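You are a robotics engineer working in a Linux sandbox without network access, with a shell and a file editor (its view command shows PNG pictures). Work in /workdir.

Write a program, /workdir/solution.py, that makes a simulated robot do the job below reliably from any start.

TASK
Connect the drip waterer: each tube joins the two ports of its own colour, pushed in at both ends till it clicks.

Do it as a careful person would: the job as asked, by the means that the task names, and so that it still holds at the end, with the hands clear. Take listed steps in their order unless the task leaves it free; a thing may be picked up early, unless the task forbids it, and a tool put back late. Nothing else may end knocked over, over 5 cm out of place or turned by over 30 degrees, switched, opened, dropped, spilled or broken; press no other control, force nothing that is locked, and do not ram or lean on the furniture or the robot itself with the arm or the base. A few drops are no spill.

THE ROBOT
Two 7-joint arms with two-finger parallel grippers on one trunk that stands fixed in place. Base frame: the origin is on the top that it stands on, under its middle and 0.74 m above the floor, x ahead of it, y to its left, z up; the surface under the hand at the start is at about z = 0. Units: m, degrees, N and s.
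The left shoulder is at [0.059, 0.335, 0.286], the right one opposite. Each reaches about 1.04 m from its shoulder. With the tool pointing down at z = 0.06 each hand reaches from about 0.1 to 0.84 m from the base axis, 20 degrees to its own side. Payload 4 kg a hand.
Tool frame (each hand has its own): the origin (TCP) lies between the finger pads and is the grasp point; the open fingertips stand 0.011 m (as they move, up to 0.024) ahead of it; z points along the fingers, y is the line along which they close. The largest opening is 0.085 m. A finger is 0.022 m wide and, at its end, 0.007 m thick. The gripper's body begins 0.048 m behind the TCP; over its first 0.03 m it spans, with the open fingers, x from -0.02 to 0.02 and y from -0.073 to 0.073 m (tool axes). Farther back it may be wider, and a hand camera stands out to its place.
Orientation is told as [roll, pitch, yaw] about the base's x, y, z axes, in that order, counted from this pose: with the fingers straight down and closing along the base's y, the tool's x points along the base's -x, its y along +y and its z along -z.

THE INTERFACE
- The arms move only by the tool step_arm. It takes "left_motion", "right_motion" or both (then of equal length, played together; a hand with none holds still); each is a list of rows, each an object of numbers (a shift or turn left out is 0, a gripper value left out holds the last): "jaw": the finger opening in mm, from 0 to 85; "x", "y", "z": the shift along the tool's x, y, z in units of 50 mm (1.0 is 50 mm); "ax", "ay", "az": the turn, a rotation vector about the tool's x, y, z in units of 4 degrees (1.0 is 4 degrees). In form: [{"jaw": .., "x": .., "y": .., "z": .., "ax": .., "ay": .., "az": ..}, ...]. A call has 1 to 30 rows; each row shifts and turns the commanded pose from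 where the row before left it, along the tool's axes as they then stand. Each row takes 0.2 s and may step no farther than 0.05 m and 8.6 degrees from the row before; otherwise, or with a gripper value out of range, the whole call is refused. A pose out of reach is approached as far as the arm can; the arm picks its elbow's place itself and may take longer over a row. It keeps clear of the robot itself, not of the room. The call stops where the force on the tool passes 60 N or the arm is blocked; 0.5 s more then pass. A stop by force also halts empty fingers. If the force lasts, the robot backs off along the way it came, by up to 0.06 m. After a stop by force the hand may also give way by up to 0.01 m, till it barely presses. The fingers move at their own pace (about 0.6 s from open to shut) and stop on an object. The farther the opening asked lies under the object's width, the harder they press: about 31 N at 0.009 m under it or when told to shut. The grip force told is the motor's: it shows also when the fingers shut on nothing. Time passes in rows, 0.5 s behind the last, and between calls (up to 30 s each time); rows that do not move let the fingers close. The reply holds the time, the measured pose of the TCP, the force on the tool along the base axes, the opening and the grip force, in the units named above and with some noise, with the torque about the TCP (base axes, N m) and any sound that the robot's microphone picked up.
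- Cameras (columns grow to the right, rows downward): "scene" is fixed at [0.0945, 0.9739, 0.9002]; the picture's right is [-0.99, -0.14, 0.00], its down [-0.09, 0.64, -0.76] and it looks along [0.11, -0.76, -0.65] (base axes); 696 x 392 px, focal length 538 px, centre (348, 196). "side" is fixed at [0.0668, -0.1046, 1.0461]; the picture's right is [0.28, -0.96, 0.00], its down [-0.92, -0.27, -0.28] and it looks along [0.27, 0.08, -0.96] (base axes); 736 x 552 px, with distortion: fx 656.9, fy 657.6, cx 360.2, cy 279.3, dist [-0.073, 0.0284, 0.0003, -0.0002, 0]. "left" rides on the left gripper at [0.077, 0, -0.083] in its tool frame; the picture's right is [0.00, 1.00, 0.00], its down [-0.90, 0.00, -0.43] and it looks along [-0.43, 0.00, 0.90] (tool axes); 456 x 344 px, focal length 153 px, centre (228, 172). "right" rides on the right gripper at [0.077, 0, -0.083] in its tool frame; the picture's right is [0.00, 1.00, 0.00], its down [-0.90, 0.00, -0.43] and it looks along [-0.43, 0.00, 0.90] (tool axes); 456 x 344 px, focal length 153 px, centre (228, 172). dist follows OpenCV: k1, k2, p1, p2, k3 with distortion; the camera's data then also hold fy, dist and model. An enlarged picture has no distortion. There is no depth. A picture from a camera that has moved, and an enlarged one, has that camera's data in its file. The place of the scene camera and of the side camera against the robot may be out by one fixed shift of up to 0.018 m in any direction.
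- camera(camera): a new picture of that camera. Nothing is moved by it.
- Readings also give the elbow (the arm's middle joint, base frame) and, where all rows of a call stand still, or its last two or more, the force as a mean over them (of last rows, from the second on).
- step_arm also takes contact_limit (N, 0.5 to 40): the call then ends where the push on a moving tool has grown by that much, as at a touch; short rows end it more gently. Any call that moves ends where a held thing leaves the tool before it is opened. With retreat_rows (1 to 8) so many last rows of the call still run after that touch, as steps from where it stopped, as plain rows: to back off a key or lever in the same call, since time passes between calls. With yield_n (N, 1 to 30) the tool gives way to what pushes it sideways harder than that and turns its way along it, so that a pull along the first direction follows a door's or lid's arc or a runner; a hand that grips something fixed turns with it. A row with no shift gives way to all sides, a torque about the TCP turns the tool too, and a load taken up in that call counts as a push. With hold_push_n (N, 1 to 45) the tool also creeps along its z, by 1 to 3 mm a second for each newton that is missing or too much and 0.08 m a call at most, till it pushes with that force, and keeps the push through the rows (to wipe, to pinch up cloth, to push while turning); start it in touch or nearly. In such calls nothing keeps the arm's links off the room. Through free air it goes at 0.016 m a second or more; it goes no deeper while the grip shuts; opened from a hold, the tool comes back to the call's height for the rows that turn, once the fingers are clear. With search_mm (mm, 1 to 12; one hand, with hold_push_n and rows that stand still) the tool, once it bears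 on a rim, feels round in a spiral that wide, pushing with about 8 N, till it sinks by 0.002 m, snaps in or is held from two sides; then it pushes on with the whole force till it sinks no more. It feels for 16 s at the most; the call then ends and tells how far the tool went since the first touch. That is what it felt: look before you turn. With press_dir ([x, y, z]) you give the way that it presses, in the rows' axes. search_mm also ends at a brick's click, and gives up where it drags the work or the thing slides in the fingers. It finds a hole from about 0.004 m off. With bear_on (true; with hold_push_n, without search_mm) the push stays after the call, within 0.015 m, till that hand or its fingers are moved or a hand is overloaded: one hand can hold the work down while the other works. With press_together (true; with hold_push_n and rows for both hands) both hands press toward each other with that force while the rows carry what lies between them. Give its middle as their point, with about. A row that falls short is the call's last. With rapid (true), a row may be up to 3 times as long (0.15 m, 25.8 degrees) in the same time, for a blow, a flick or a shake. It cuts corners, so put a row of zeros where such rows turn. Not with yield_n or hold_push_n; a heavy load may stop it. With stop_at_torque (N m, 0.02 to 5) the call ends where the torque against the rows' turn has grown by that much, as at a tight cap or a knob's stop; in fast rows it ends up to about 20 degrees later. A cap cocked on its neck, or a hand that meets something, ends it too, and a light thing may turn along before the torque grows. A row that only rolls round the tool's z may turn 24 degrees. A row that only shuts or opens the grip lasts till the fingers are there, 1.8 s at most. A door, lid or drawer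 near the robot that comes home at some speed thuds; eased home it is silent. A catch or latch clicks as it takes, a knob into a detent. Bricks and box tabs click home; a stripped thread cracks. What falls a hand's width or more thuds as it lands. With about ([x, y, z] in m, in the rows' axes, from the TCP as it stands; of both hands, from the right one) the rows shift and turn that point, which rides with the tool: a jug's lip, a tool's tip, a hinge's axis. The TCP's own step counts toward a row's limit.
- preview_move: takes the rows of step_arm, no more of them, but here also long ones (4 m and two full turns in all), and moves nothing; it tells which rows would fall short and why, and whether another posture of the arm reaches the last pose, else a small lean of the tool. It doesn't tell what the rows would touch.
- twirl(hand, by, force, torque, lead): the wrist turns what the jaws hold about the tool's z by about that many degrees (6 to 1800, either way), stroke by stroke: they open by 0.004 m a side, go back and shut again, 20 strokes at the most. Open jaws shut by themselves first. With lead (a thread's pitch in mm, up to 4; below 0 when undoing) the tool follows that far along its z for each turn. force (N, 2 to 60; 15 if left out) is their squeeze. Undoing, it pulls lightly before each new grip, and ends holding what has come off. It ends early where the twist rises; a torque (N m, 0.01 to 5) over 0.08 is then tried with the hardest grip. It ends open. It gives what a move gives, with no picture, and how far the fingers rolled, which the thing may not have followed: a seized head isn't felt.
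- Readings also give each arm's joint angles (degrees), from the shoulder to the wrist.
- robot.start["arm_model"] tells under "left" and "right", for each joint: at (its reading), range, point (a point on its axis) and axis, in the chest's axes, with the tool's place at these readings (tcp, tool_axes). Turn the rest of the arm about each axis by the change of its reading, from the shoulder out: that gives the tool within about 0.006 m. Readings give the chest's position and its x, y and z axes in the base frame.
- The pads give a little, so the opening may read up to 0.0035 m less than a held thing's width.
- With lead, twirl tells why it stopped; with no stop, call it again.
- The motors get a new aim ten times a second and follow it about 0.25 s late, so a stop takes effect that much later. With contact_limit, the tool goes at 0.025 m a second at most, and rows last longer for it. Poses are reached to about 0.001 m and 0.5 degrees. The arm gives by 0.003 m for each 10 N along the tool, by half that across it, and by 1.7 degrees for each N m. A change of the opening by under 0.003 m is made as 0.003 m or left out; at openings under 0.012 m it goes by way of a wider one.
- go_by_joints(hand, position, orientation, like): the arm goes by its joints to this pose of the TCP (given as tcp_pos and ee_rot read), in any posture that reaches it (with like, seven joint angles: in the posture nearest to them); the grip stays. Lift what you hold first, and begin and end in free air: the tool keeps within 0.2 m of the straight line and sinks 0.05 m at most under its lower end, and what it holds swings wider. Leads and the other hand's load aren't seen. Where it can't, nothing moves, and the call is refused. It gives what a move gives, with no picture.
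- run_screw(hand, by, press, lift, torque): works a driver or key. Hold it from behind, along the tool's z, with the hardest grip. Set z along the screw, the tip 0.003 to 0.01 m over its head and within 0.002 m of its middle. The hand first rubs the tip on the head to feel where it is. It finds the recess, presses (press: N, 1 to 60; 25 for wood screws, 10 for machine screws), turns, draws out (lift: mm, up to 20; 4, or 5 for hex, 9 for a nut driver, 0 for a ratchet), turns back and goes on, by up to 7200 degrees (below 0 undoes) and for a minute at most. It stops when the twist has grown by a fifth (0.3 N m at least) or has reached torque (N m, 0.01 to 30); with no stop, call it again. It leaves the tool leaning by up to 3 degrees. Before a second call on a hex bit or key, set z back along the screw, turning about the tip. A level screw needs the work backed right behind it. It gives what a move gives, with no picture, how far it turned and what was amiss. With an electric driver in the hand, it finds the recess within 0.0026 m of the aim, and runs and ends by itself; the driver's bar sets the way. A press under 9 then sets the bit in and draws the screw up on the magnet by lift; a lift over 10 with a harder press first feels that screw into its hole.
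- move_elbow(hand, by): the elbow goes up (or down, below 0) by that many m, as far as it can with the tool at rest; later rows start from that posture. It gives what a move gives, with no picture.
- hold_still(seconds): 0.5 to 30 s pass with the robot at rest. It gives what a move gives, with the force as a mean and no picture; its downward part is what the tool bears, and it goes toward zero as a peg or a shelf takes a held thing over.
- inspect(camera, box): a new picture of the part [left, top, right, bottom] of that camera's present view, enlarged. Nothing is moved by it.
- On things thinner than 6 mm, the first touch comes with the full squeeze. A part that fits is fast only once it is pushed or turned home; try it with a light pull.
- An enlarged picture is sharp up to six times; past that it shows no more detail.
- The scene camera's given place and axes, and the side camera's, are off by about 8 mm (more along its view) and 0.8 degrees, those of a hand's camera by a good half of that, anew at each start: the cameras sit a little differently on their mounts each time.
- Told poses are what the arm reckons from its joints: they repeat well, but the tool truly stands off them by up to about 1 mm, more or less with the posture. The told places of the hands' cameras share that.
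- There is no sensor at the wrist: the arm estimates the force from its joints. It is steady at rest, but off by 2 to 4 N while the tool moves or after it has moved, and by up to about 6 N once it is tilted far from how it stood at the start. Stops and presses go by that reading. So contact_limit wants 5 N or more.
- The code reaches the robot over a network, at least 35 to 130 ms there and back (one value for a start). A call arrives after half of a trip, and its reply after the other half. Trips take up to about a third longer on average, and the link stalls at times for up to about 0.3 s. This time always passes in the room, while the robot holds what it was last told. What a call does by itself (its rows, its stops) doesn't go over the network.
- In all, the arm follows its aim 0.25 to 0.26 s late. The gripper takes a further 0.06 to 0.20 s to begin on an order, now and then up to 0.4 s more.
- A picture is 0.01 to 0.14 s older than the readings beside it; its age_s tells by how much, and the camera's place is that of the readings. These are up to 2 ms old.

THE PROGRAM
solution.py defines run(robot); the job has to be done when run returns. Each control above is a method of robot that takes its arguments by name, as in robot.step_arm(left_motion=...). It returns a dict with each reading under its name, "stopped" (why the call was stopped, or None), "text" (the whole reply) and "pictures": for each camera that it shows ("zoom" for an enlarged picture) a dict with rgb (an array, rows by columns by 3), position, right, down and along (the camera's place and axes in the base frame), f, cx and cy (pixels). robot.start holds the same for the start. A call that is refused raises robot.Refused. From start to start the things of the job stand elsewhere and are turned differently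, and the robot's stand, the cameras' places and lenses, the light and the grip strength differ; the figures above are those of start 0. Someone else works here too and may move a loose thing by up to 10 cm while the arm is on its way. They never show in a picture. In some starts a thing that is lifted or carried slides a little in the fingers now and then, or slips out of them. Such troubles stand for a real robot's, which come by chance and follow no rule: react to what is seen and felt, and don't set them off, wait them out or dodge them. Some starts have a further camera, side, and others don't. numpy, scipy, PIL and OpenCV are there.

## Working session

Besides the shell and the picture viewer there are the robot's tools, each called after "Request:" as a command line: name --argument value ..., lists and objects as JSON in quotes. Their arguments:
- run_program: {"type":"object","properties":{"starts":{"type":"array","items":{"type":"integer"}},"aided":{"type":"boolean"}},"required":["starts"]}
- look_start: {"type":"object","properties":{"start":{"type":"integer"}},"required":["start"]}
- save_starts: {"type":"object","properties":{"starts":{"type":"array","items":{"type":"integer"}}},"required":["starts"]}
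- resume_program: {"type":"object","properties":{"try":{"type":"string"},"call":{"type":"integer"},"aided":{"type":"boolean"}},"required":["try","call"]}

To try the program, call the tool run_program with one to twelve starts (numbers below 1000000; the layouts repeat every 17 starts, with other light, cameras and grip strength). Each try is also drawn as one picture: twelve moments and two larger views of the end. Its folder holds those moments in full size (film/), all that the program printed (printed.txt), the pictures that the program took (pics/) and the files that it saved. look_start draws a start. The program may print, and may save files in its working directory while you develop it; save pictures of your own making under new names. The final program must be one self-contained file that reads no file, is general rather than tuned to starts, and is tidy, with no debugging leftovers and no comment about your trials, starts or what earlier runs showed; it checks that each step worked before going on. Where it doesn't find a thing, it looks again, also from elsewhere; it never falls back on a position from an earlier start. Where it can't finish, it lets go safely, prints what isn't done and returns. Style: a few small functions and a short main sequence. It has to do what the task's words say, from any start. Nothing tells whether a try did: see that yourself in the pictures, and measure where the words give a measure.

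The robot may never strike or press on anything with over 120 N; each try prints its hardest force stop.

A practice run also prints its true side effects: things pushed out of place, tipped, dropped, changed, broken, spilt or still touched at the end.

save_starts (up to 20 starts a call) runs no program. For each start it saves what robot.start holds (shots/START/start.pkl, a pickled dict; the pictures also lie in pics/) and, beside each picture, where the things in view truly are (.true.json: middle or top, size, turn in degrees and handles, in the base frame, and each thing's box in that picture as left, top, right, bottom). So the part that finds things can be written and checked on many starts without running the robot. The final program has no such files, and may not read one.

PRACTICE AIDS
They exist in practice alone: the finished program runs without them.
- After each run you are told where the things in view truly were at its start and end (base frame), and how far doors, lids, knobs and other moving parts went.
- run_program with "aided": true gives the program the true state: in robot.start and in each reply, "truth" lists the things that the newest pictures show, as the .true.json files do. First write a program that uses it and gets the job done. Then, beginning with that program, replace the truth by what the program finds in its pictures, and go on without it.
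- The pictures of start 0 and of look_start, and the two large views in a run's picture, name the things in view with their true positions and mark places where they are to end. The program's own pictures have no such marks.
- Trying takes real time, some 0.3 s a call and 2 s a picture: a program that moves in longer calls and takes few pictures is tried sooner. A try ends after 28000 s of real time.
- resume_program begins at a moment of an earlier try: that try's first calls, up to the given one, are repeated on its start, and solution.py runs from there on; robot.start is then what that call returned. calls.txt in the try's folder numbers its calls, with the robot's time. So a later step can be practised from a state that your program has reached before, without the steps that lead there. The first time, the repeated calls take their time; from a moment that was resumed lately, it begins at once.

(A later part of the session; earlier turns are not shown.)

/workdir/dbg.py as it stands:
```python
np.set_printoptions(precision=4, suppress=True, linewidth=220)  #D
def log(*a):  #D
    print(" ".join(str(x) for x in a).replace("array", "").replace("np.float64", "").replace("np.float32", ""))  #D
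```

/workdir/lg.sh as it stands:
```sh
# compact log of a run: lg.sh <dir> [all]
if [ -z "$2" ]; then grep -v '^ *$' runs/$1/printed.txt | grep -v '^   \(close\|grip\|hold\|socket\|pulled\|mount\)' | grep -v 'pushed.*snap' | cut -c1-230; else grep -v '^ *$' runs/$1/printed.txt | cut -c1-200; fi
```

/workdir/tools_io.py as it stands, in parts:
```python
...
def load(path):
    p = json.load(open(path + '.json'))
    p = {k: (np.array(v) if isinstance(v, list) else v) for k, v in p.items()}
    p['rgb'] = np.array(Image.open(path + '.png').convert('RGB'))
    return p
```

```bash
cd /workdir && cp solution.py tmp/sol_018.py; for s in 70 80 84 78 75 72; do echo == $s; sh lg.sh 018_start$s | grep -v 'was None\|rest at\|no plan\|^connect.*\]$\|options\|left planter at\|force on the tool changed' | cut -c1-140; done
```

```text
== 70
   nudge from [  0.5679  -0.2317 -13.2201] to [ 0.5534 -0.2651  2.7799] [-193.   -7.    0.]
   slid [ 1.2075 10.9036  0.4383] [ 2.2 13.3  4.8] 0.012
   slid [3.2075 0.3036 0.8383] [ 5.5 12.2  1.2] 0.0099
   right planter at [ 0.5605 -0.2648  0.0334] was [  0.5679  -0.2317 -13.2201] 
shift green [ 0.4317 -0.0227] 76 right [ 0.4287 -0.2352] [-79.  10.   0.] 13 0
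shift green [ 0.4139 -0.1062] 78 left [ 0.4139 -0.1062] [78. 10.  0.] 22 0.0051
connect green [ 0.34 -0.2 ] to pump left [78. 16.  0.] regrip
   caged 6.1 -0.5 -6 0.81
shift blue [ 0.4052 -0.1602] -83 left [ 0.3815 -0.0275] [107.   0.   0.] 13 0
shift blue [ 0.3578 -0.0941] -71 right [ 0.3578 -0.0941] [-71.  10.   0.] 22 0.0051
   down [0.12   1.0214 5.6545] [1.9 0.8 0.3]
Setback: the fingers met something on their way down
shift blue [ 0.358 -0.095] -72 right [ 0.358 -0.095] [-72.  10.   0.] 22 0.0051
connect blue [ 0.32 -0.08] to pump right [-72.  16.   0.] regrip
   caged 2.9 0.7 5 0.86
   weak survey ['left planter', 'canister', 'right planter', 'pump'] [('white', ([0.3653, 0.2171]), -118, (0.58)), ('white', ([0.3653, 0.217
shift white [0.3659 0.2248] -117 left [0.3659 0.2248] [243.   0.   0.] 22 0.0051
Setback: the coupler does not lie as it seemed to
   weak survey ['left planter', 'canister', 'right planter', 'pump'] [('white', ([0.3637, 0.2167]), -116, (0.59)), ('white', ([0.3636, 0.216
shift white [0.3697 0.2311] 66 left [0.3697 0.2311] [66.  0.  0.] 22 0.0051
Setback: the coupler does not lie as it seemed to
   weak survey ['left planter', 'canister', 'right planter', 'pump'] [('white', ([0.3637, 0.2167]), -116, (0.58)), ('white', ([0.3636, 0.216
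   weak survey ['left planter', 'canister', 'right planter', 'pump'] [('white', ([0.3643, 0.2179]), -118, (0.57)), ('white', ([0.364 , 0.217
shift white [0.3696 0.2312] 65 left [0.3606 0.1987] [100.   0.   0.] 13 0
shift white [0.3565 0.2096] 70 left [0.3565 0.2096] [70. 10.  0.] 22 0.0051
connect white [0.36 0.16] to canister left [70. 28.  0.] regrip
   caged 7.6 -1.0 -11 0.74
   pushed [-12.5  -1.4  -5.6] [-7.6 -4.   1.6] None  [ 14.  40. -32. 129.  99.  38.  60.]
   pushed [-10.9  -0.9 -12.2] [-5.6 -4.8  1.7] None  [ 18.  42. -30. 127.  96.  42.  61.]
open: []
== 80
shift yellow [ 0.28   -0.0607] 119 left [ 0.28   -0.0607] [119.  10.   0.] 22 0.0051
connect yellow [ 0.32 -0.1 ] to pump left [119.  16.   0.] regrip
   caged 12.6 -4.3 -29 0.74
Setback: the coupler has got away from between the fingers
shift blue [ 0.2486 -0.1189] -108 right [ 0.2486 -0.1189] [-108.    0.    0.] 22 0.0051
   down [0.0489 0.0824 8.4   ] [ 0.7 -0.2  3.2]
Setback: the fingers met something on their way down
shift blue [ 0.2458 -0.1191] -107 right [ 0.2458 -0.1191] [-107.   10.    0.] 22 0.0051
   down [-0.1432  0.1936  5.5545] [0.3 0.4 2.3]
Setback: the fingers met something on their way down
shift blue [ 0.2459 -0.119 ] -107 right [ 0.2795 -0.0091] [-107.    0.    0.] 13 0
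shift green [ 0.4155 -0.2485] -76 right [ 0.4155 -0.2485] [-76.  10.   0.] 22 0.0051
   down [0.7449 1.9739 8.6545] [0.7 0.3 5. ]
Setback: the fingers met something on their way down
   weak survey ['pump', 'left planter', 'right planter'] [('green', ([ 0.4139, -0.2406]), -71, (0.56)), ('green', ([0.3497, 0.1048]), 101, (
shift green [ 0.4145 -0.2434] -77 right [ 0.4145 -0.2434] [-77.   0.   0.] 22 0.0051
Setback: the coupler does not lie as it seemed to
   weak survey ['pump', 'left planter', 'right planter'] [('green', ([ 0.4141, -0.2398]), -73, (0.55)), ('green', ([0.3497, 0.1044]), 101, (
shift green [ 0.4144 -0.2446] -76 left [ 0.4053 -0.2109] [109.   0.   0.] 13 0
shift red [0.2467 0.401 ] 90 left [0.2467 0.401 ] [90. 10. 15.] 22 0
connect red [0.32 0.3 ] to left planter left [90. 16.  8.] regrip
   caged 4.9 -0.9 -12 0.76
open: []
== 84
   nudge from [ 0.5774  0.2944 21.2964] to [0.5768 0.3317 5.2964] [21.  7.  0.]
   slid [ 0.6378 -5.4198  1.0383] [-3.6 -7.6  1.2] 0.0099
   slid [ 2.0378 -2.6198  1.1383] [ -0.4 -10.    0.3] 0.0095
   nudge from [ 0.5921 -0.1725  8.2546] to [ 0.5919 -0.2353 28.2546] [-172.   -7.    0.]
   slid [ 1.5565 15.0238  1.2383] [ 2.  15.6  2.5] 0.0099
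   slid [2.0565 4.2238 1.3383] [ 4.1 18.9  3.6] 0.0095
   right planter at [ 0.5968 -0.2308 26.6138] was [ 0.5921 -0.1725  8.2546] 
   weak survey ['canister', 'pump', 'left planter'] [('white', ([0.6135, 0.0712]), -176, (0.7)), ('yellow', ([ 0.4427, -0.0196]), 60, (0.75)
shift yellow [ 0.4429 -0.0222] 78 left [ 0.4429 -0.0222] [ 78.  10. -15.] 22 0
     > stopped in row 1 (left hand): the held thing left the tool; the commanded pose is now the measured one None [ 0.4354 -0.0249  0.0456]
Setback: the tube is caught or has slipped out
shift yellow [ 0.4488 -0.0223] 77 left [ 0.4488 -0.0223] [ 77.  20. -15.] 22 0
connect yellow [ 0.4  -0.08] to pump left [77. 16.  0.] regrip
   caged 4.4 1.5 0 0.79
   route 3 0.02
open: []
== 78
shift yellow [ 0.3615 -0.1029] 97 left [ 0.3615 -0.1029] [97.  0.  0.] 22 0.0051
connect yellow [ 0.4  -0.14] to pump left [97. 16.  0.] regrip
   caged 4.7 1.0 148 0.73
shift red [0.246  0.3867] 91 left [0.246  0.3867] [91. 10. 15.] 22 0
connect red [0.32 0.3 ] to left planter left [91. 16.  0.] regrip
   caged 5.3 0.9 -12 0.78
open: []
== 75
   nudge from [  0.5667  -0.1838 -31.8392] to [ 0.5576 -0.2512 -7.8392] [-32.   7.   0.]
   slid [-1.7248 10.7273  0.6383] [-5.4 16.8  4.6] 0.0089
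   slid [0.5752 0.2273 0.8383] [-2.9 15.3  3.3] 0.0091
     fly right [ 0.5655 -0.34    0.21   -7.8392  7.      0.    ] strain 1.23 [-10.  28. -13.  90.   9.  56. 166.]
   right planter at [ 0.5521 -0.2505 -5.7715] was [  0.5667  -0.1838 -31.8392] 
shift yellow [ 0.3877 -0.3658] -90 right [ 0.3886 -0.1047] [-85.  10.   0.] 13 0
   pushed [-1.9 -0.7  2.4] [-3.4 -0.5  0.2] None ): it sank and bears again, or is held fro [ -3.  42. -31. 106.  49.  36. 114.]
   pushed [51.  15.7  5.1] [-19.6   4.4   1.2] None  [ -7.  53. -39.  85.  38.  54. 130.]
   trouble: the yellow port is not where it was
Setback: the yellow port is not where it was
   right planter at [  0.5941  -0.237  -20.5127] was [ 0.5521 -0.2505 -5.7715] SOMEONE
   nudge from [  0.5941  -0.237  -20.5127] to [ 0.5802 -0.272  -4.5127] [-201.  -10.    0.]
   slid [ 1.1358 10.7823  2.1545] [-2.3 12.4  3.6] 0.0101
   slid [3.0358 2.9823 2.1545] [ 0.9 14.6  8.9] 0.0096
   right planter at [ 0.5875 -0.2682 -4.2437] was [  0.5941  -0.237  -20.5127] 
shift red [0.145  0.3166] 98 right [0.145  0.3166] [-262.   20.   15.] 22 0
Setback: the right arm found no way: it found no way there; nothing moved
shift red [0.1451 0.3167] 98 right [0.1659 0.2037] [-77. -10.   0.] 13 0
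open: []
== 72
shift white [0.3676 0.2473] 83 left [0.3676 0.2473] [83.  0.  0.] 22 0.0051
connect white [0.32 0.2 ] to canister left [83. 28.  0.] regrip
   caged 2.9 -0.3 6 0.83
   down [ 0.1384 -3.1443  2.9451] [-0.4 -2.8  7.3]
Setback: the fingers met something on their way down
shift white [0.3205 0.2062] 90 left [0.3205 0.2062] [90.  0.  0.] 22 0.0051
connect white [0.36 0.2 ] to canister left [90. 28. -8.] regrip
   caged 4.5 -0.4 -11 0.76
     > stopped in row 3 (left hand): the held thing left the tool; the commanded pose is now the measured one None [0.4014 0.142  0.055 ] [-
   pushed [-6.9 -1.  -2.2] [-1.1  2.4  0.7] None : the held thing left the tool; the comman [ 49.  41. -12. 128.  80.  47.  58.]
   trouble: the white coupler slipped out of the fingers
Setback: the white coupler slipped out of the fingers
shift blue [ 0.3765 -0.1882] -80 right [ 0.3765 -0.1882] [-80.   0.   0.] 22 0.0051
connect blue [ 0.36 -0.08] to pump right [-80.  16.   0.] regrip
   caged 1.2 -0.6 19 0.61
   pushed [-5.7  1.2  3.5] [-7.4 -5.9 -7.4] None  [ 27.  42. -30. 110.  65.  35.  76.]
   pushed [-3.3 -4.5  4.1] [-8.5  3.5 -6.5] None  [ 25.  40. -26. 116.  75.  24.  69.]
open: []
```

```bash
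cd /workdir && for s in 70 72 78 80 84; do sh lg.sh 018_start$s all | grep -A9 'regrip' | awk '/regrip/{p=1} /^connect/&&!/regrip/{p=0} /^shift/{p=0} p' | grep 'regrip\|caged\|hold\|pushed\|grip' | cut -c1-75; done; sh lg.sh 018_start75 all | grep -B8 'pushed \[51' | cut -c1-100; cat > t_pics.py <<'EOF'
# list zoom pictures taken low, with camera height: t_pics.py run
import sys,glob,json
for f in sorted(glob.glob(f'runs/{sys.argv[1]}/pics/*_zoom.json'),key=lambda f:int(f.split('/')[-1].split('_')[0])):
    j=json.load(open(f)); n=int(f.split('/')[-1].split('_')[0])
    if j['position'][2]<0.3 and int(sys.argv[2])<=n<=int(sys.argv[3]): print(n,'(%.2f %.2f %.2f)'%tuple(j['position']),end='  ')
EOF
python t_pics.py 018_start72 150 420
```

```text
connect green [ 0.34 -0.2 ] to pump left [78. 16.  0.] regrip
   caged 6.1 -0.5 -6 0.81
   grip 0.0147 [-0.1 -0.  -0.1] [ 0.5 -1.3 -0.6]
   hold [ 2.8  2.9 -0.2 -2.6  1.1] 0.76
   hold [-0.4  1.   0.1 -2.9 -0.7] 0.82
   pushed [ 1.9 -0.8  0.3] [-1.2 -0.2  0.8] snap : it sank and bears again,
connect blue [ 0.32 -0.08] to pump right [-72.  16.   0.] regrip
   caged 2.9 0.7 5 0.86
   grip 0.0147 [-0.1  0.3  0.2] [ 1.7  0.6 -0.8]
   hold [0.3 0.6 0.7 2.9 0.4] 0.83
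   hold [ 0.3  0.8 -0.5  1.8 -0.5] 0.83
   pushed [1.2 0.6 1. ] [-0.3  0.2  0. ] snap ): it sank and bears again, o
connect white [0.36 0.16] to canister left [70. 28.  0.] regrip
   caged 7.6 -1.0 -11 0.74
   grip 0.0157 [-0.   0.1 -1. ] [ 1.  -2.1  1.1]
   hold [ 4.9 -0.2  0.9  4.  -3.8] 0.43
   hold [-0.7  1.  -0.3  8.7  0.3] 0.53
   pushed [-12.5  -1.4  -5.6] [-7.6 -4.   1.6] None  [ 14.  40. -32. 129.  
   pushed [-10.9  -0.9 -12.2] [-5.6 -4.8  1.7] None  [ 18.  42. -30. 127.  
   hold [-2.8  1.8 -1.   0.3  4.5] 0.69
connect white [0.32 0.2 ] to canister left [83. 28.  0.] regrip
   caged 2.9 -0.3 6 0.83
connect white [0.36 0.2 ] to canister left [90. 28. -8.] regrip
   caged 4.5 -0.4 -11 0.76
   grip 0.0151 [-0.3 -0.1  0.8] [1.3 0.4 2.2]
   hold [ 1.2 -0.2 -0.6 22.7  3.5] 0.51
   hold [-1.8  0.6  0.8 21.1  0.4] 0.51
   pushed [-6.9 -1.  -2.2] [-1.1  2.4  0.7] None : the held thing left the 
connect blue [ 0.36 -0.08] to pump right [-80.  16.   0.] regrip
   caged 1.2 -0.6 19 0.61
   grip 0.0149 [ 0.  -0.4 -0. ] [-0.9 -1.5 -0.2]
   hold [ 6.7  2.4  0.1 -1.4  4. ] 0.52
   hold [ 0.5  4.8 -0.4  0.8 -2.3] 0.76
   pushed [-5.7  1.2  3.5] [-7.4 -5.9 -7.4] None  [ 27.  42. -30. 110.  65.
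   pushed [-3.3 -4.5  4.1] [-8.5  3.5 -6.5] None  [ 25.  40. -26. 116.  75.
   hold [-2.7 -0.3  0.3 -0.6 10.6] 0.78
connect yellow [ 0.4  -0.14] to pump left [97. 16.  0.] regrip
   caged 4.7 1.0 148 0.73
   grip 0.0147 [ 0.4 -0.1 -0.5] [2.  0.3 0.9]
   hold [ 6.7  3.   1.4 -0.3 -7.3] 0.73
   hold [-0.4  0.6 -1.1 -1.5 -0.6] 0.85
   pushed [ 2.  -0.7  0. ] [-0.4 -0.1  1.2] snap : it sank and bears again,
connect red [0.32 0.3 ] to left planter left [91. 16.  0.] regrip
   caged 5.3 0.9 -12 0.78
   grip 0.0147 [-0.  -0.2  0.3] [ 1.2  0.8 -0.1]
   hold [ 2.   1.6  1.3 -0.5  1.2] 0.78
   hold [ 0.   1.1 -0.7 -1.7 -0.7] 0.82
   pushed [ 0.9 -0.1  0.8] [-1.4 -0.7  0.6] snap : it sank and bears again,
connect yellow [ 0.32 -0.1 ] to pump left [119.  16.   0.] regrip
   caged 12.6 -4.3 -29 0.74
connect red [0.32 0.3 ] to left planter left [90. 16.  8.] regrip
   caged 4.9 -0.9 -12 0.76
   grip 0.0151 [-0.1  0.4  0.6] [-2.6  2.8  0.7]
   hold [ 2.3  2.9 -1.  -7.4 -0.3] 0.69
   hold [ 0.9  1.1  0.6 -7.1 -0.7] 0.82
   pushed [1.9 0.1 0.5] [-2.3  2.4  0.3] snap : it sank and bears again, or
connect yellow [ 0.4  -0.08] to pump left [77. 16.  0.] regrip
   caged 4.4 1.5 0 0.79
   grip 0.0148 [0.1 0.1 0.1] [ 0.1  2.1 -2.5]
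   hold [ 1.   0.8 -1.  -1.   0.4] 0.87
   hold [0.1 0.8 1.  0.1 0. ] 0.82
   pushed [ 1.2 -1.   0.9] [-2.9  1.   0.7] snap : it sank and bears again,
   grip 0.0043 [ 1.  -0.5 -0.3] [-1.8 -0.2  0.3]
connect yellow [ 0.3584 -0.1737] to right planter right [-74.  16.   0.]
   close [1.3001 0.6863] -0.1 0.97
   grip 0.0149 [ 0.1 -0.6 -0.3] [-2.6  0.   1.9]
   hold [ 0.7 -0.5  1.  -9.1 -3.3] 0.5
   hold [-0.1  0.4  0.7 -9.8 -2.9] 0.52
   socket [ 0.  2. -1.] 0.91 1.0
   pushed [-1.9 -0.7  2.4] [-3.4 -0.5  0.2] None ): it sank and bears again, or is held fro [ -3.  4
   pushed [51.  15.7  5.1] [-19.6   4.4   1.2] None  [ -7.  53. -39.  85.  38.  54. 130.]
150 (0.34 -0.23 0.11)  151 (0.34 -0.23 0.11)  179 (0.36 0.21 0.14)  187 (0.36 0.21 0.08)  195 (0.33 0.01 0.10)  196 (0.33 0.01 0.10)  227 (0.36 0.17 0.18)  241 (0.31 0.12 0.11)  265 (0.32 0.13 0.18)  279 (0.36 0.12 0.11)  284 (0.35 0.08 0.07)  291 (0.28 0.14 0.09)  292 (0.28 0.14 0.09)  316 (0.33 0.12 0.13)  323 (0.33 0.12 0.07)  330 (0.28 0.14 0.09)  331 (0.28 0.14 0.09)  356 (0.32 0.16 0.14)  364 (0.32 0.16 0.08)  370 (0.30 0.23 0.10)  371 (0.30 0.23 0.10)  401 (0.36 -0.11 0.18)  415 (0.35 -0.00 0.11)  
```

```bash
cd /workdir && wc -l p1.py p2.py p3.py dbg.py && cat p3.py
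```

```text
  470 p1.py
  161 p2.py
  568 p3.py
    3 dbg.py
 1202 total


# ---------------------------------------------------------------- the job

LOOKOUTS = [(0.28, 0.0, 0.38), (0.42, 0.14, 0.38), (0.42, -0.14, 0.38)]
# The work area has a wall on its right, and low things stand about on its left.
WORK_HALF_WIDTH, CLUTTER_HEIGHT = 0.462, 0.09
TRAVEL_HEIGHT, CARRY_HEIGHT, STAND_OFF = 0.21, 0.105, 0.026
TUBE_JAW, LOOSE_JAW, COUPLER_JAW, RIM_JAW, WIDE_JAW = 13, 18, 22, 24, 50
RADII = {COUPLER_JAW: COUPLER_RADIUS, TUBE_JAW: TUBE_RADIUS}
TILTS, MOST_TILT = (10, 16, 22, 28), 30
# How far back from a planter's face its rim is taken, and at what tilt.
RIM_GRIPS = [(0.023, 7), (0.025, 10), (0.022, 4), (0.026, 14)]

Plan = namedtuple("Plan", "cost lean")
NO_PLAN = Plan(np.inf, None)
# How a hand takes something from the table: floor is the height of what lies under its fingertips.
Grasp = namedtuple("Grasp", "arm point lean jaw floor")


def cheapest(plans):
    return min(plans, key=lambda plan: plan.cost, default=NO_PLAN)


class Table:
    """What is known of the things on the table, and what a hand can do among them."""

    def __init__(self, arms):
        self.arms, self.stations = arms, make_stations()
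        self.pump = self.stations[0]
        self.view, self.ends, self.awkward, self.bold = None, [], [], False

    def open_ports(self, colours=HUES):
        return [(station, colour) for colour in colours for station in self.stations if colour in station.open_ports()]

    def partner(self, station, colour):
        return next(other for other in self.stations if colour in other.ports and other is not station)

    def hands_for(self, station, colour):
        """Both arms, the better first: the left one serves the left one of a tube's ports, which leaves the tube in a plain bow."""
        on_left, swap = station.pose[1] > self.partner(station, colour).pose[1], station.failures[colour] % 4 >= 2
        return self.arms if on_left != swap else self.arms[::-1]

    def urgency(self, colour):
        """Sorts the tubes: troublesome ones last, half-done ones first, then those that the others would be plugged in over."""
        ports = self.open_ports([colour])
        lane = np.mean([end.centre[0] for end in self.ends if end.colour == colour] or 0)
        return sum(station.failures[colour] for station, _ in ports) // 3, len(ports), min(self.pump.pose[0] - lane, 0.09)

    def tasks(self, colour, arm):
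        """The loose ends of a tube, each with the station that it belongs in; first the one that suits this arm."""
        stations = sorted((s for s, _ in self.open_ports([colour])), key=lambda s: s.pose[1])
        ends = sorted((e for e in self.ends if e.colour == colour), key=lambda e: e.centre[1] + 0.1 * heading(e.yaw)[1])
        if len(ends) == 1 and ends[0].yaw > 0:
            stations = stations[-1:]
        return sorted(zip(ends, stations), key=lambda task: self.hands_for(task[1], colour)[0] is not arm)

    def gap(self, points, skip=None):
        """The least distance from points to the stations and to the sides of the work area."""
        left = np.maximum(WORK_HALF_WIDTH - points[:, 1], points[:, 2] - CLUTTER_HEIGHT).min()
        return min([left, WORK_HALF_WIDTH + points[:, 1].min()] + [s.gap(points) for s in self.stations if s is not skip and s.pose is not None])

    def trouble(self, arm, places, lean, skip=None):
        """How awkward these places are for a hand at this lean: 0 is at ease, over 1 will not do."""
        axes = attitude(*lean)
        tight = (0.02 - min(self.gap(HAND @ axes.T + place, skip) for place in places)) / 0.016
        shoulder = self.arms[arm is self.arms[0]].shoulder
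        tight = max(0, tight, (0.27 - np.linalg.norm(places[0] - 0.31 * axes[:, 2] - shoulder)) / 0.05)
        return tight if tight > 1 else max([tight] + [arm.posture(place, lean)[1] for place in places])

    def easiest(self, arm, options, skip=None):
        """The best plan among (penalty, places, lean) options."""
        best = NO_PLAN
        for penalty, places, lean in sorted(options, key=lambda option: option[0]):
            if penalty < best.cost and (trouble := self.trouble(arm, places, lean, skip)) <= 1:
                best = cheapest([best, Plan(penalty + trouble, lean)])
        return best

    def plan_push(self, arm, station, colour, tilt):
        """How a hand at this tilt can bring a coupler up to a port and push it home."""
        yaw, options = station.pose[2], []
        seat = station.port(colour) - (COUPLER_HALF + 0.002) * heading(yaw)
        if tilt < station.least_tilt or self.gap(seat - np.outer([0.03, 0.045, 0.06], heading(yaw)), station) < 0.008:
            return NO_PLAN
        for roll in (0, 8, -8, 16, -16, 24, -24):
            place = seat - 0.022 * attitude(yaw, tilt, roll)[:, 2]
            options.append((abs(roll) / 50, [place, place - STAND_OFF * heading(yaw)], (yaw, tilt, roll)))
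        return self.easiest(arm, options, station)

    def plan_grip(self, arm, point, yaw, jaw, floor):
        """How a hand can take a coupler or a tube just to move it."""
        tilts, rolls = ((10, 0, 20, -10), (0, 8, -8, 15, -15)) if jaw == COUPLER_JAW and not floor else ((0, 10, -10), (0,))
        leans = [(arm.natural(yaw), tilt, roll) for tilt in tilts for roll in rolls]
        return self.easiest(arm, [(abs(lean[1] - tilts[0]) / 40 + abs(lean[2]) / 20, [grip_place(point, lean, jaw, floor)], lean) for lean in leans])

    def push_costs(self, arm, station, colour):
        """The tilts at which a hand can serve a port, with what each costs."""
        costs = {tilt: self.plan_push(arm, station, colour, tilt).cost + abs(tilt - 16) / 60 for tilt in TILTS}
        return {tilt: cost for tilt, cost in costs.items() if cost < np.inf}

    def taker(self, station, colour):
        """The better of the arms that can serve a port, with its push costs; (None, None) if neither can."""
        takers = ((arm, self.push_costs(arm, station, colour)) for arm in self.hands_for(station, colour))
        return next((taker for taker in takers if taker[1]), (None, None))

    def plan_pick(self, arm, end, push_costs):
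        """How a hand can take a coupler so that it can then plug it in, without turning the long way round."""
        if abs(arm.natural(end.yaw)) > 200:
            return NO_PLAN
        leans = [(arm.natural(end.yaw), tilt, roll) for tilt in push_costs for roll in (0, 8, -8)]
        return self.easiest(arm, [(push_costs[lean[1]] + abs(lean[2]) / 20, [grip_place(end.centre, lean, COUPLER_JAW)], lean) for lean in leans])

    def misses_at(self, point):
        return sum(np.linalg.norm(point - spot) < 0.008 for spot in self.awkward)

    def others(self, colour):
        return tube_map(self.view, [other for other in HUES if other != colour])

    def bows(self):
        """Where the tubes lie that are plugged in at both ends."""
        return tube_map(self.view, [colour for colour in HUES if not self.open_ports([colour])])

    def is_free(self, point, yaw, colour, jaw):
        """Whether the fingers have room on both sides of a coupler or tube here, and have not failed here before."""
        return not self.misses_at(point) and not crowded(self.view, self.others(colour), point, yaw, RADII[jaw], jaw)

    def crossings(self, end):
        """Where an end's tube runs under a bow, as (point, yaw), from the coupler back."""
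        bows = self.bows()
        return [(point, yaw) for point, yaw in trace(self.view, end)
                if crosses(self.view, bows, point - 0.005 * heading(yaw), point + 0.005 * heading(yaw))]

    def snag(self, end, station):
        """The last crossing under a bow that this end would be wound round on the way to its port, or None."""
        port = station.port(end.colour) - 0.04 * heading(station.pose[2])
        if not self.bold and crosses(self.view, self.bows(), end.centre, port):
            return next((point for point, yaw in self.crossings(end)[::-1] if (port - point) @ heading(yaw) < 0), None)
        return None

    def handholds(self, end, partner, snag):
        """Where an end can be taken, as (point, yaw, jaw, floor): by its coupler, if need be above a tube beside it, or by its tube."""
        body = COUPLER_HALF * heading(end.yaw)
        if snag is None and self.misses_at(end.centre) < 2 and not crosses(self.view, self.others(end.colour), end.centre - body, end.centre + body):
            yield end.centre, end.yaw, COUPLER_JAW, 0 if self.is_free(end.centre, end.yaw, end.colour, COUPLER_JAW) else 1.7 * TUBE_RADIUS
        for point, yaw in itertools.islice(trace(self.view, end), 1, None):
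            behind_snag = snag is None or np.linalg.norm(point - end.centre) > np.linalg.norm(snag - end.centre) + 0.02
            near_plug = end.colour in partner.joined and np.linalg.norm(point - partner.port(end.colour)) < 0.14
            in_sight = self.view.sample(self.view.tint(end.colour), point + np.outer([-0.008, 0, 0.008], heading(yaw))).min() > 0.25
            if behind_snag and in_sight and not near_plug and self.is_free(point, yaw, end.colour, TUBE_JAW):
                yield point, yaw, TUBE_JAW, 0

    def plan_shift(self, end, station):
        """A way to move an end to where it is easy to take: (grasp, resting place), or None.

        A tube that runs under a bow is not carried over one, and a snagged end is drawn out backwards.
        """
        def is_allowed(spot):
            return ((snag is None or np.linalg.norm(spot - snag) > np.linalg.norm(point - end.centre) + 0.05)
                    and not (fenced and crosses(self.view, bows, point, spot)))

        taker, _ = self.taker(station, end.colour)
        snag, bows, fenced = self.snag(end, station), self.bows(), self.crossings(end) and not self.bold
        for point, yaw, jaw, floor in self.handholds(end, self.partner(station, end.colour), snag) if taker else ():
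            options = []
            for arm, turn in itertools.product(self.arms, (0, 180)):
                cost, lean = self.plan_grip(arm, point, yaw + turn, jaw, floor)
                if lean:
                    keeps_hold = arm is taker and turn == 0 and jaw == COUPLER_JAW
                    options.append((cost + 3 * max(0, -arm.side * point[1]) - keeps_hold, Grasp(arm, point, lean, jaw, floor)))
            for _, grasp in sorted(options, key=lambda option: option[0])[:3]:
                if rest := self.resting_place(grasp, end, station, is_allowed):
                    return grasp, rest
        return None

    def resting_place(self, grasp, end, station, is_allowed=lambda spot: True):
        """Where an end that is held with this grasp can be laid down so that it is easy to take: (end, place, lean), or None."""
        others, partner = self.others(end.colour), self.partner(station, end.colour)
        anchor, behind = partner.port(end.colour), (grasp.point - end.centre) * [1, 1, 0]
        tether = np.linalg.norm([end.centre - anchor, station.port(end.colour) - anchor], axis=1).max() if end.colour in partner.joined else 1
        leash = max(np.linalg.norm(grasp.point - anchor), tether - np.linalg.norm(behind))
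        patch, options = lattice(np.arange(-0.07, 0.04, 0.003), np.arange(-0.03, 0.031, 0.003), [0]), []
        for centre in lattice(np.arange(0.22, 0.41, 0.02), np.arange(-0.3, 0.31, 0.02), [COUPLER_RADIUS]):
            distance = np.linalg.norm((centre - end.centre)[:2])
            if 0.03 < distance < 0.3 and np.linalg.norm(centre - anchor) < tether and self.gap(centre[None]) > 0.06:
                for turn in range(-90, 91, 30):
                    spot = centre + behind @ frame(turn)
                    if np.linalg.norm(spot - anchor) < leash and is_allowed(spot):
                        crowding = self.view.sample(others, centre + patch @ frame(end.yaw + turn)).mean()
                        options.append((distance + abs(turn) / 900 + abs(centre[0] - 0.34) / 2 + abs(centre[1]) / 4 + 3 * crowding, turn, centre))
        taker, costs = self.taker(station, end.colour)
        for _, turn, centre in sorted(options, key=lambda option: option[0])[:200 if taker else 0]:
            laid, lean = End(end.colour, centre, end.yaw + turn), (grasp.lean[0] + turn, np.clip(grasp.lean[1], -10, 28), 0)
            place = grip_place(centre + behind @ frame(turn), lean, COUPLER_JAW, grasp.floor)
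            if (not crowded(self.view, others, centre, laid.yaw, COUPLER_RADIUS, COUPLER_JAW + 8) and self.trouble(grasp.arm, [place], lean) < 0.9
                    and self.plan_pick(taker, laid, costs).cost < min(costs.values()) + 0.9):
                log("   rest at", centre[:2], round(laid.yaw), round(_, 2))  #D
                return laid, place, lean
        return None

    def roomier_poses(self, planter):
        """For each small turn of a planter, the place within a little way of its home that leaves a hand most room at its ports."""
        def merit(pose):
            hands = [(HAND - [0, 0, 0.022]) @ attitude(pose[2], 12, roll).T for roll in (0, -12 * outward)]
            room = min(max(self.gap(hand + planter.port(colour, pose) - back * heading(pose[2]), planter) for hand in hands)
                       for colour in planter.open_ports() for back in (0.02, 0.046))
            return min(room, 0.025) - np.linalg.norm(planter.at([0.065, 0, 0], pose) - middle) / 10

        def is_clear(pose):
            return (planter.at(outline, pose)[:, 0].max() < farthest
                    and all(self.gap(planter.at(outline, p), planter) > 0.003 for p in np.linspace(planter.pose, pose, 6)[1:]))

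        outline = np.array([p for p in lattice(np.linspace(0, 0.13, 14), np.linspace(-0.08, 0.08, 17), [0.03]) if p[0] in (0, 0.13) or abs(p[1]) == 0.08])
        farthest = max(s.at(lattice(*zip(*s.boxes()[0])))[:, 0].max() for s in self.stations) + 0.016
        outward, middle = np.sign(planter.pose[1]), planter.at([0.065, 0, 0], planter.home)
        for yaw in planter.home[2] - outward * np.arange(0, 25, 4):
            poses = [np.r_[(middle + way * heading(outward * bearing) - 0.065 * heading(yaw))[:2], yaw]
                     for way in (0.02, 0.03, 0.042) for bearing in range(70, 141, 10)]
            yield from sorted(filter(is_clear, poses), key=merit)[-1:]

    def service_cost(self, station, pose):
        """What the most awkward open port of a station would cost the hand that serves it, were the station at this pose."""
        now, station.pose = station.pose, pose
        costs = [min(np.mean([self.plan_push(arm, station, colour, tilt).cost for tilt in TILTS[:2]]) + 0.6 * rank
                     for rank, arm in enumerate(self.hands_for(station, colour))) for colour in station.open_ports()]
        station.pose = now
        return max(costs, default=0)

    def plan_nudge(self, planter):
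        """How a hand can slide a hemmed-in planter to where its ports can be served: (arm, start, goal), or None.

        It takes the front end of the outer rim and leans away from the leaves, differently at each try.
< truncated lines 238-296 >
...= pump.pose[2]
            arm.fly(middle - back * heading(yaw) + up * UP, [yaw, tilt, 0])
            arm.rest(0.8)
            views.append(arm.look(middle, 2.4))
        arm.fly(middle + [-0.12, 0, 0.2], [0, 15, 0])
        arm.mount, pump.pose = fit_mount(views, pump, (fingers, tips, mirror_column(fingers, tips)))
        arm.calibrated = True

    def survey(self):
        """Find the open ports and the loose couplers, looking from further places while any is missing."""
        table, seen, found = self.table, set(), []
        for lookout in LOOKOUTS:
            view = self.overlook(lookout)
            if lookout is LOOKOUTS[0]:
                table.view = view
            for station in table.stations:
                for colour in [colour for colour in station.joined if shows_open(view, station, colour)]:
                    print(f"The {colour} tube has come out of the {station.name}.")
                    station.joined.remove(colour)
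            for station in table.stations:
                pose, colours = locate(view, station)
                if colours and station not in seen:
                    seen.add(station)
                    station.update(pose, colours)
                if station.pose is not None:
                    view.blank(station)
            found += [fit for colour in HUES if table.open_ports([colour]) for fit in spot_couplers(view, colour)]
            if self.keep_ends(found, 0.72) and all(station in seen for station, _ in table.open_ports()):
                return
        log("   weak survey", [s.name for s in seen], [(e.colour, e.centre[:2], round(e.yaw), round(m, 2)) for e, m in found if 0.5 < m < 0.75])  #D
        self.keep_ends(found, 0.55)
        if any(station.pose is None for station in table.stations):
            raise Setback("a planter or the canister was not found")

    def keep_ends(self, found, least):
        """Take the best matches as the loose ends, one for each open port; tells whether there are enough."""
        ends = self.table.ends = []
        for end, match in sorted(found, key=lambda fit: -fit[1]):
            known = [other for other in ends if other.colour == end.colour]
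            if (match > least and len(known) < len(self.table.open_ports([end.colour]))
                    and all(np.linalg.norm(other.centre - end.centre) > 0.02 for other in known)):
                ends.append(end)
        return len(ends) == len(self.table.open_ports())

    # Handling

    def hover(self, arm, place, lean):
        self.use(arm)
        arm.fly(place * [1, 1, 0] + TRAVEL_HEIGHT * UP, lean, 0.2)
        arm.jaw(40)
        arm.fly(place + 0.065 * UP, lean)
        arm.rest()

    def pick(self, grasp, end):
        """Look closely at an end and take it from the table; returns how its coupler sits in the fingers, if that is what they hold."""
        arm, point, lean, jaw, floor = grasp
        self.table.awkward.append(point)
        self.hover(arm, grip_place(point, lean, jaw, floor), lean)
        view = arm.look(point, 5)
        if jaw == TUBE_JAW:
            return arm.grip(grip_place(centre_on_tube(view, end.colour, point, lean[0]), lean, jaw), lean, jaw, 2 * TUBE_RADIUS)
        near, match = fit_coupler(view, end.colour, point)
        turn = (near.yaw - end.yaw + 180) % 360 - 180
        log("   close", (near.centre - end.centre)[:2] * 1000, round(turn, 1), round(match, 2))  #D
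        if match < (0.6 if floor else 0.75) or abs(turn) > 20 or np.linalg.norm(near.centre - point) > 0.012:
            raise Setback("the coupler does not lie as it seemed to")
        hold = self.clasp(arm, near.centre, (lean[0] + turn, *lean[1:]), jaw, floor)
        self.table.awkward.pop()
        return hold

    def clasp(self, arm, centre, lean, jaw, floor=0.0):
        """Grip a coupler just behind its middle; returns how it sits in the fingers."""
        arm.grip(grip_place(centre - 0.002 * heading(lean[0]), lean, jaw, floor), lean, jaw, 2 * COUPLER_RADIUS)
        return Hold(arm.axes.T @ (centre - arm.place) * [1, 0, 1], lean[1])

    def regrip(self, arm, end, lean):
        """Take a firm grip on a coupler that has just been set down, keeping it between the loosened fingers so that it can't spring away."""
        arm.jaw(LOOSE_JAW)
        arm.glide(grip_place(end.centre, arm.lean, LOOSE_JAW), contact_limit=8)
        arm.rest(0.5)
        near, match = fit_coupler(arm.look(end.centre, 5), end.colour, end.centre)
        ahead, aside, _ = frame(end.yaw) @ (near.centre - end.centre)
        log("   caged", round(ahead * 1000, 1), round(aside * 1000, 1), round((near.yaw - end.yaw + 180) % 360 - 180), round(match, 2))  #D
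        if match < 0.6 or abs(ahead) > 0.012 or abs(aside) > 0.005:
            raise Setback("the coupler has got away from between the fingers")
        return self.clasp(arm, end.centre + ahead * heading(end.yaw), lean, LOOSE_JAW)

    def check_hold(self, arm, hold):
        hold, match = sight_hold(arm.look(arm.place + arm.axes @ hold.offset, 6), arm.place, arm.axes, hold)
        if match < 0.4:
            raise Setback("the coupler is not seen in the fingers")
        return hold

    def carry(self, arm, place, lean):
        """Lift what the hand holds and bring it to carrying height over a place, round the stations."""
        width = arm.opening
        if arm.glide(arm.place * [1, 1, 0] + CARRY_HEIGHT * UP, contact_limit=15)["stopped"]:
            raise Setback("the tube is caught or has slipped out")
        start, goal = np.r_[arm.place, arm.lean], np.r_[place[:2], CARRY_HEIGHT, lean]

        def margin(route):
            poses = np.vstack([np.linspace(a, b, 8) for a, b in zip(route, route[1:])])[2:-2]
            return min(0.02, min(self.table.gap(pose[:3] + HAND @ attitude(*pose[3:]).T) for pose in poses))

        routes = [[start, goal]] + [[start, start + (goal - start) * share + [-back, 0, up, 0, 0, 0], goal]
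                                    for back, up, share in itertools.product((0.04, 0.08, 0.12), (0, 0.05), (0.5, 0.8, 0.2))]
        route = max(routes, key=margin)
        if margin(route) < 0.02 or len(route) > 2: log("   route", len(route), round(margin(route), 3))  #D
        for pose in route[1:]:
            arm.fly(pose[:3], pose[3:], 0.1)
            if arm.opening < width - 0.002:
                raise Setback("it slipped out of the fingers")

    def stand_off(self, arm, hold, station, colour):
        """The place and lean at which a hand holds its coupler level, or nearly, a little way before a port."""
        for off in 0, -3, 3, -6, 6:
            tilt = np.clip(hold.tilt + off, station.least_tilt, MOST_TILT)
            if abs(tilt - hold.tilt) < 6.5 and (lean := self.table.plan_push(arm, station, colour, tilt).lean):
                return station.port(colour) - (STAND_OFF + COUPLER_HALF) * heading(lean[0]) - attitude(*lean) @ hold.offset - 0.001 * UP, lean
        raise Setback("the coupler sits askew in the fingers")

    def line_up(self, arm, hold, station, colour):
        """Go to the stand-off, and again if the coupler has turned in the fingers; returns how it then sits in them."""
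        for _ in range(3):
            if arm.glide(*self.stand_off(arm, hold, station, colour), contact_limit=10)["stopped"]:
                raise Setback("the hand was stopped in front of the port")
            arm.rest()
            before, hold = hold, self.check_hold(arm, hold)
            if abs(hold.tilt - before.tilt) < 4:
                return hold
        raise Setback("the coupler keeps turning in the fingers")

    def push_home(self, arm, hold, station, colour):
        """Push the held coupler into the port before it; tells whether it clicked and bore a light pull, and draws it out if not."""
        lean, ahead, clicks = arm.lean, heading(arm.lean[0]), arm.clicks
        port = sight_socket(arm.look(station.port(colour), 6), colour, station.port(colour), lean[0], lean[2])
        if port is None:
            raise Setback(f"the {colour} port is not where it was")
        seat = port - COUPLER_HALF * ahead - attitude(*lean) @ hold.offset
        arm.glide(seat - (STEM_LENGTH + 0.005) * ahead, lean)
        arm.rest(0.5)
        arm.glide(seat - (STEM_LENGTH + 0.002) * ahead, lean)
        for push in (18, 26):
            if arm.clicks == clicks:
                reply = arm.step([{}] * 3, hold_push_n=push, search_mm=5, press_dir=(arm.axes.T @ ahead).tolist())
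                log("   pushed", np.round(frame(lean[0]) @ (arm.place - seat) * 1000, 1), arm.force, reply.get("heard"), str(reply["stopped"])[28:70], arm.joints.round())  #D
                if arm.opening < 0.01:
                    raise Setback(f"the {colour} coupler slipped out of the fingers")
        home = arm.place
        arm.glide(home - 0.003 * ahead)
        log("   pulled", round((home - arm.place) @ ahead * 1000, 1), round(arm.force @ ahead, 1))  #D
        if arm.clicks > clicks and (home - arm.place) @ ahead < 0.0015:
            return True
        arm.look(arm.place + arm.axes @ hold.offset, 6)  #D
        arm.glide(seat - STAND_OFF * ahead, pace=0.002, contact_limit=12)
        return False

    def plug(self, arm, hold, station, colour):
        self.carry(arm, *self.stand_off(arm, hold, station, colour))
        for _ in range(2):
            hold = self.line_up(arm, hold, station, colour)
            if self.push_home(arm, hold, station, colour):
                station.joined.add(colour)
                return
        raise Setback(f"the {colour} coupler did not click home")

    def lay_down(self, arm, place, lean):
        self.carry(arm, place, lean)
        arm.glide(place, lean, contact_limit=8)

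    def let_go(self):
        """Open the fingers, widely where there is room, and lift the hand clear."""
        arm = self.arm
        if arm.place[2] < TRAVEL_HEIGHT - 0.02:
            roomy = self.table.gap(arm.place + HAND @ arm.axes.T) > 0.022
            arm.jaw(max(WIDE_JAW if roomy else COUPLER_JAW, min(85, arm.opening * 1000 + 6)))
            arm.glide(arm.place - 0.02 * arm.axes[:, 2])
            arm.glide(arm.place + 0.045 * UP)
            arm.fly(arm.place * [1, 1, 0] + TRAVEL_HEIGHT * UP, arm.lean)

    # Whole steps

    def connect(self, arm, hold, station, colour):
        """Plug in the coupler that a hand has just taken, or else lay it down again."""
        origin = None, arm.place, arm.lean
        try:
            hold = self.check_hold(arm, hold)
            self.plug(arm, hold, station, colour)
        except Setback as setback:
            log("   trouble:", setback)  #D
            station.failures[colour] += 1
            if arm.opening > 0.01:
                held = End(colour, arm.place + arm.axes @ hold.offset, arm.lean[0])
                rest = self.table.resting_place(Grasp(arm, held.centre, arm.lean, COUPLER_JAW, 0), held, station)
                self.lay_down(arm, *(rest or origin)[1:])
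            raise

    def shift(self, end, station, grasp, rest):
        """Move an end that can't be plugged in from where it lies. If it can, the hand then takes a new grip before the end springs away."""
        log("shift", end.colour, end.centre[:2], round(end.yaw), grasp.arm.name, grasp.point[:2], np.round(grasp.lean), grasp.jaw, grasp.floor)  #D
        arm, (laid, place, lean) = grasp.arm, rest
        station.failures[end.colour] += 0.5
        hold = self.pick(grasp, end)
        self.lay_down(arm, place, lean)
        new = self.table.plan_pick(arm, laid, self.table.push_costs(arm, station, end.colour)).lean
        if hold and new and abs(new[0] - lean[0]) < 1:
            log("connect", laid.colour, laid.centre[:2], "to", station.name, arm.name, np.round(new), "regrip")  #D
            self.connect(arm, self.regrip(arm, laid, new), station, end.colour)

    def nudge(self, planter, arm, start, goal):
        """Take a planter by its outer rim and slide it a little way; the second move makes up for how far the arm gave."""
        planter.failures["nudge"] += 1
        self.hover(arm, *start)
        arm.grip(*start, RIM_JAW, RIM_WIDTH)
        planter.handled = True
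        for _ in range(2):
            if arm.glide(*goal, pace=0.003)["stopped"]:
                raise Setback(f"the {planter.name} did not come along")
            arm.rest()
            log("   slid", (arm.place - goal[0]) * 1000, arm.force, arm.opening)  #D

    def advance(self):
        """Do the next thing that brings the job nearer its end; tells whether there was any."""
        table = self.table
        for planter in table.stations[2:]:
            if way := table.plan_nudge(planter):
                self.nudge(planter, *way)
                return True
        return any(self.work_on(colour) for colour in sorted(HUES, key=table.urgency))

    def work_on(self, colour):
        """Plug in an end of this tube, or else move one to where it can be taken; tells whether either could be tried."""
        table = self.table
        tasks = table.tasks(colour, self.arm)
        for choice, (end, station) in itertools.product((0, 1), tasks):
            arm = table.hands_for(station, colour)[choice]
            if table.is_free(end.centre, end.yaw, colour, COUPLER_JAW) and table.snag(end, station) is None:
                if lean := table.plan_pick(arm, end, table.push_costs(arm, station, colour)).lean:
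                    log("connect", end.colour, end.centre[:2], "to", station.name, arm.name, np.round(lean))  #D
                    self.connect(arm, self.pick(Grasp(arm, end.centre, lean, COUPLER_JAW, 0), end), station, colour)
                    return True
            log("   no plan for", end.colour, end.centre[:2], round(end.yaw), station.name, arm.name, "" if table.is_free(end.centre, end.yaw, colour, COUPLER_JAW) else "crowded", table.snag(end, station))  #D
        for end, station in tasks:
            if way := table.plan_shift(end, station):
                self.shift(end, station, *way)
                return True
        return False


def attempt(step):
    """Run a step and give its result; where it goes wrong, say why."""
    try:
        return step()
    except Setback as setback:
        print("Setback:", setback)


def run(robot):
    job, idle = Job(robot), 0
    table = job.table
    for _ in range(40):
        try:
            job.let_go()
            if table.pump.pose is None:
                job.find_pump()
            job.use(job.arm)
            job.survey()
            if not table.open_ports() or idle > 2:
                break
            idle = 0 if job.advance() else idle + 1
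            table.bold = idle > 0
            if idle:
                table.awkward.clear()
        except (Setback, robot.Refused) as setback:
            print("Setback:", setback)
    attempt(job.let_go)
    attempt(job.arm.park)
    print(" " * 3100)  #D
    print("open:", [(s.name, c) for s, c in job.table.open_ports()])
```

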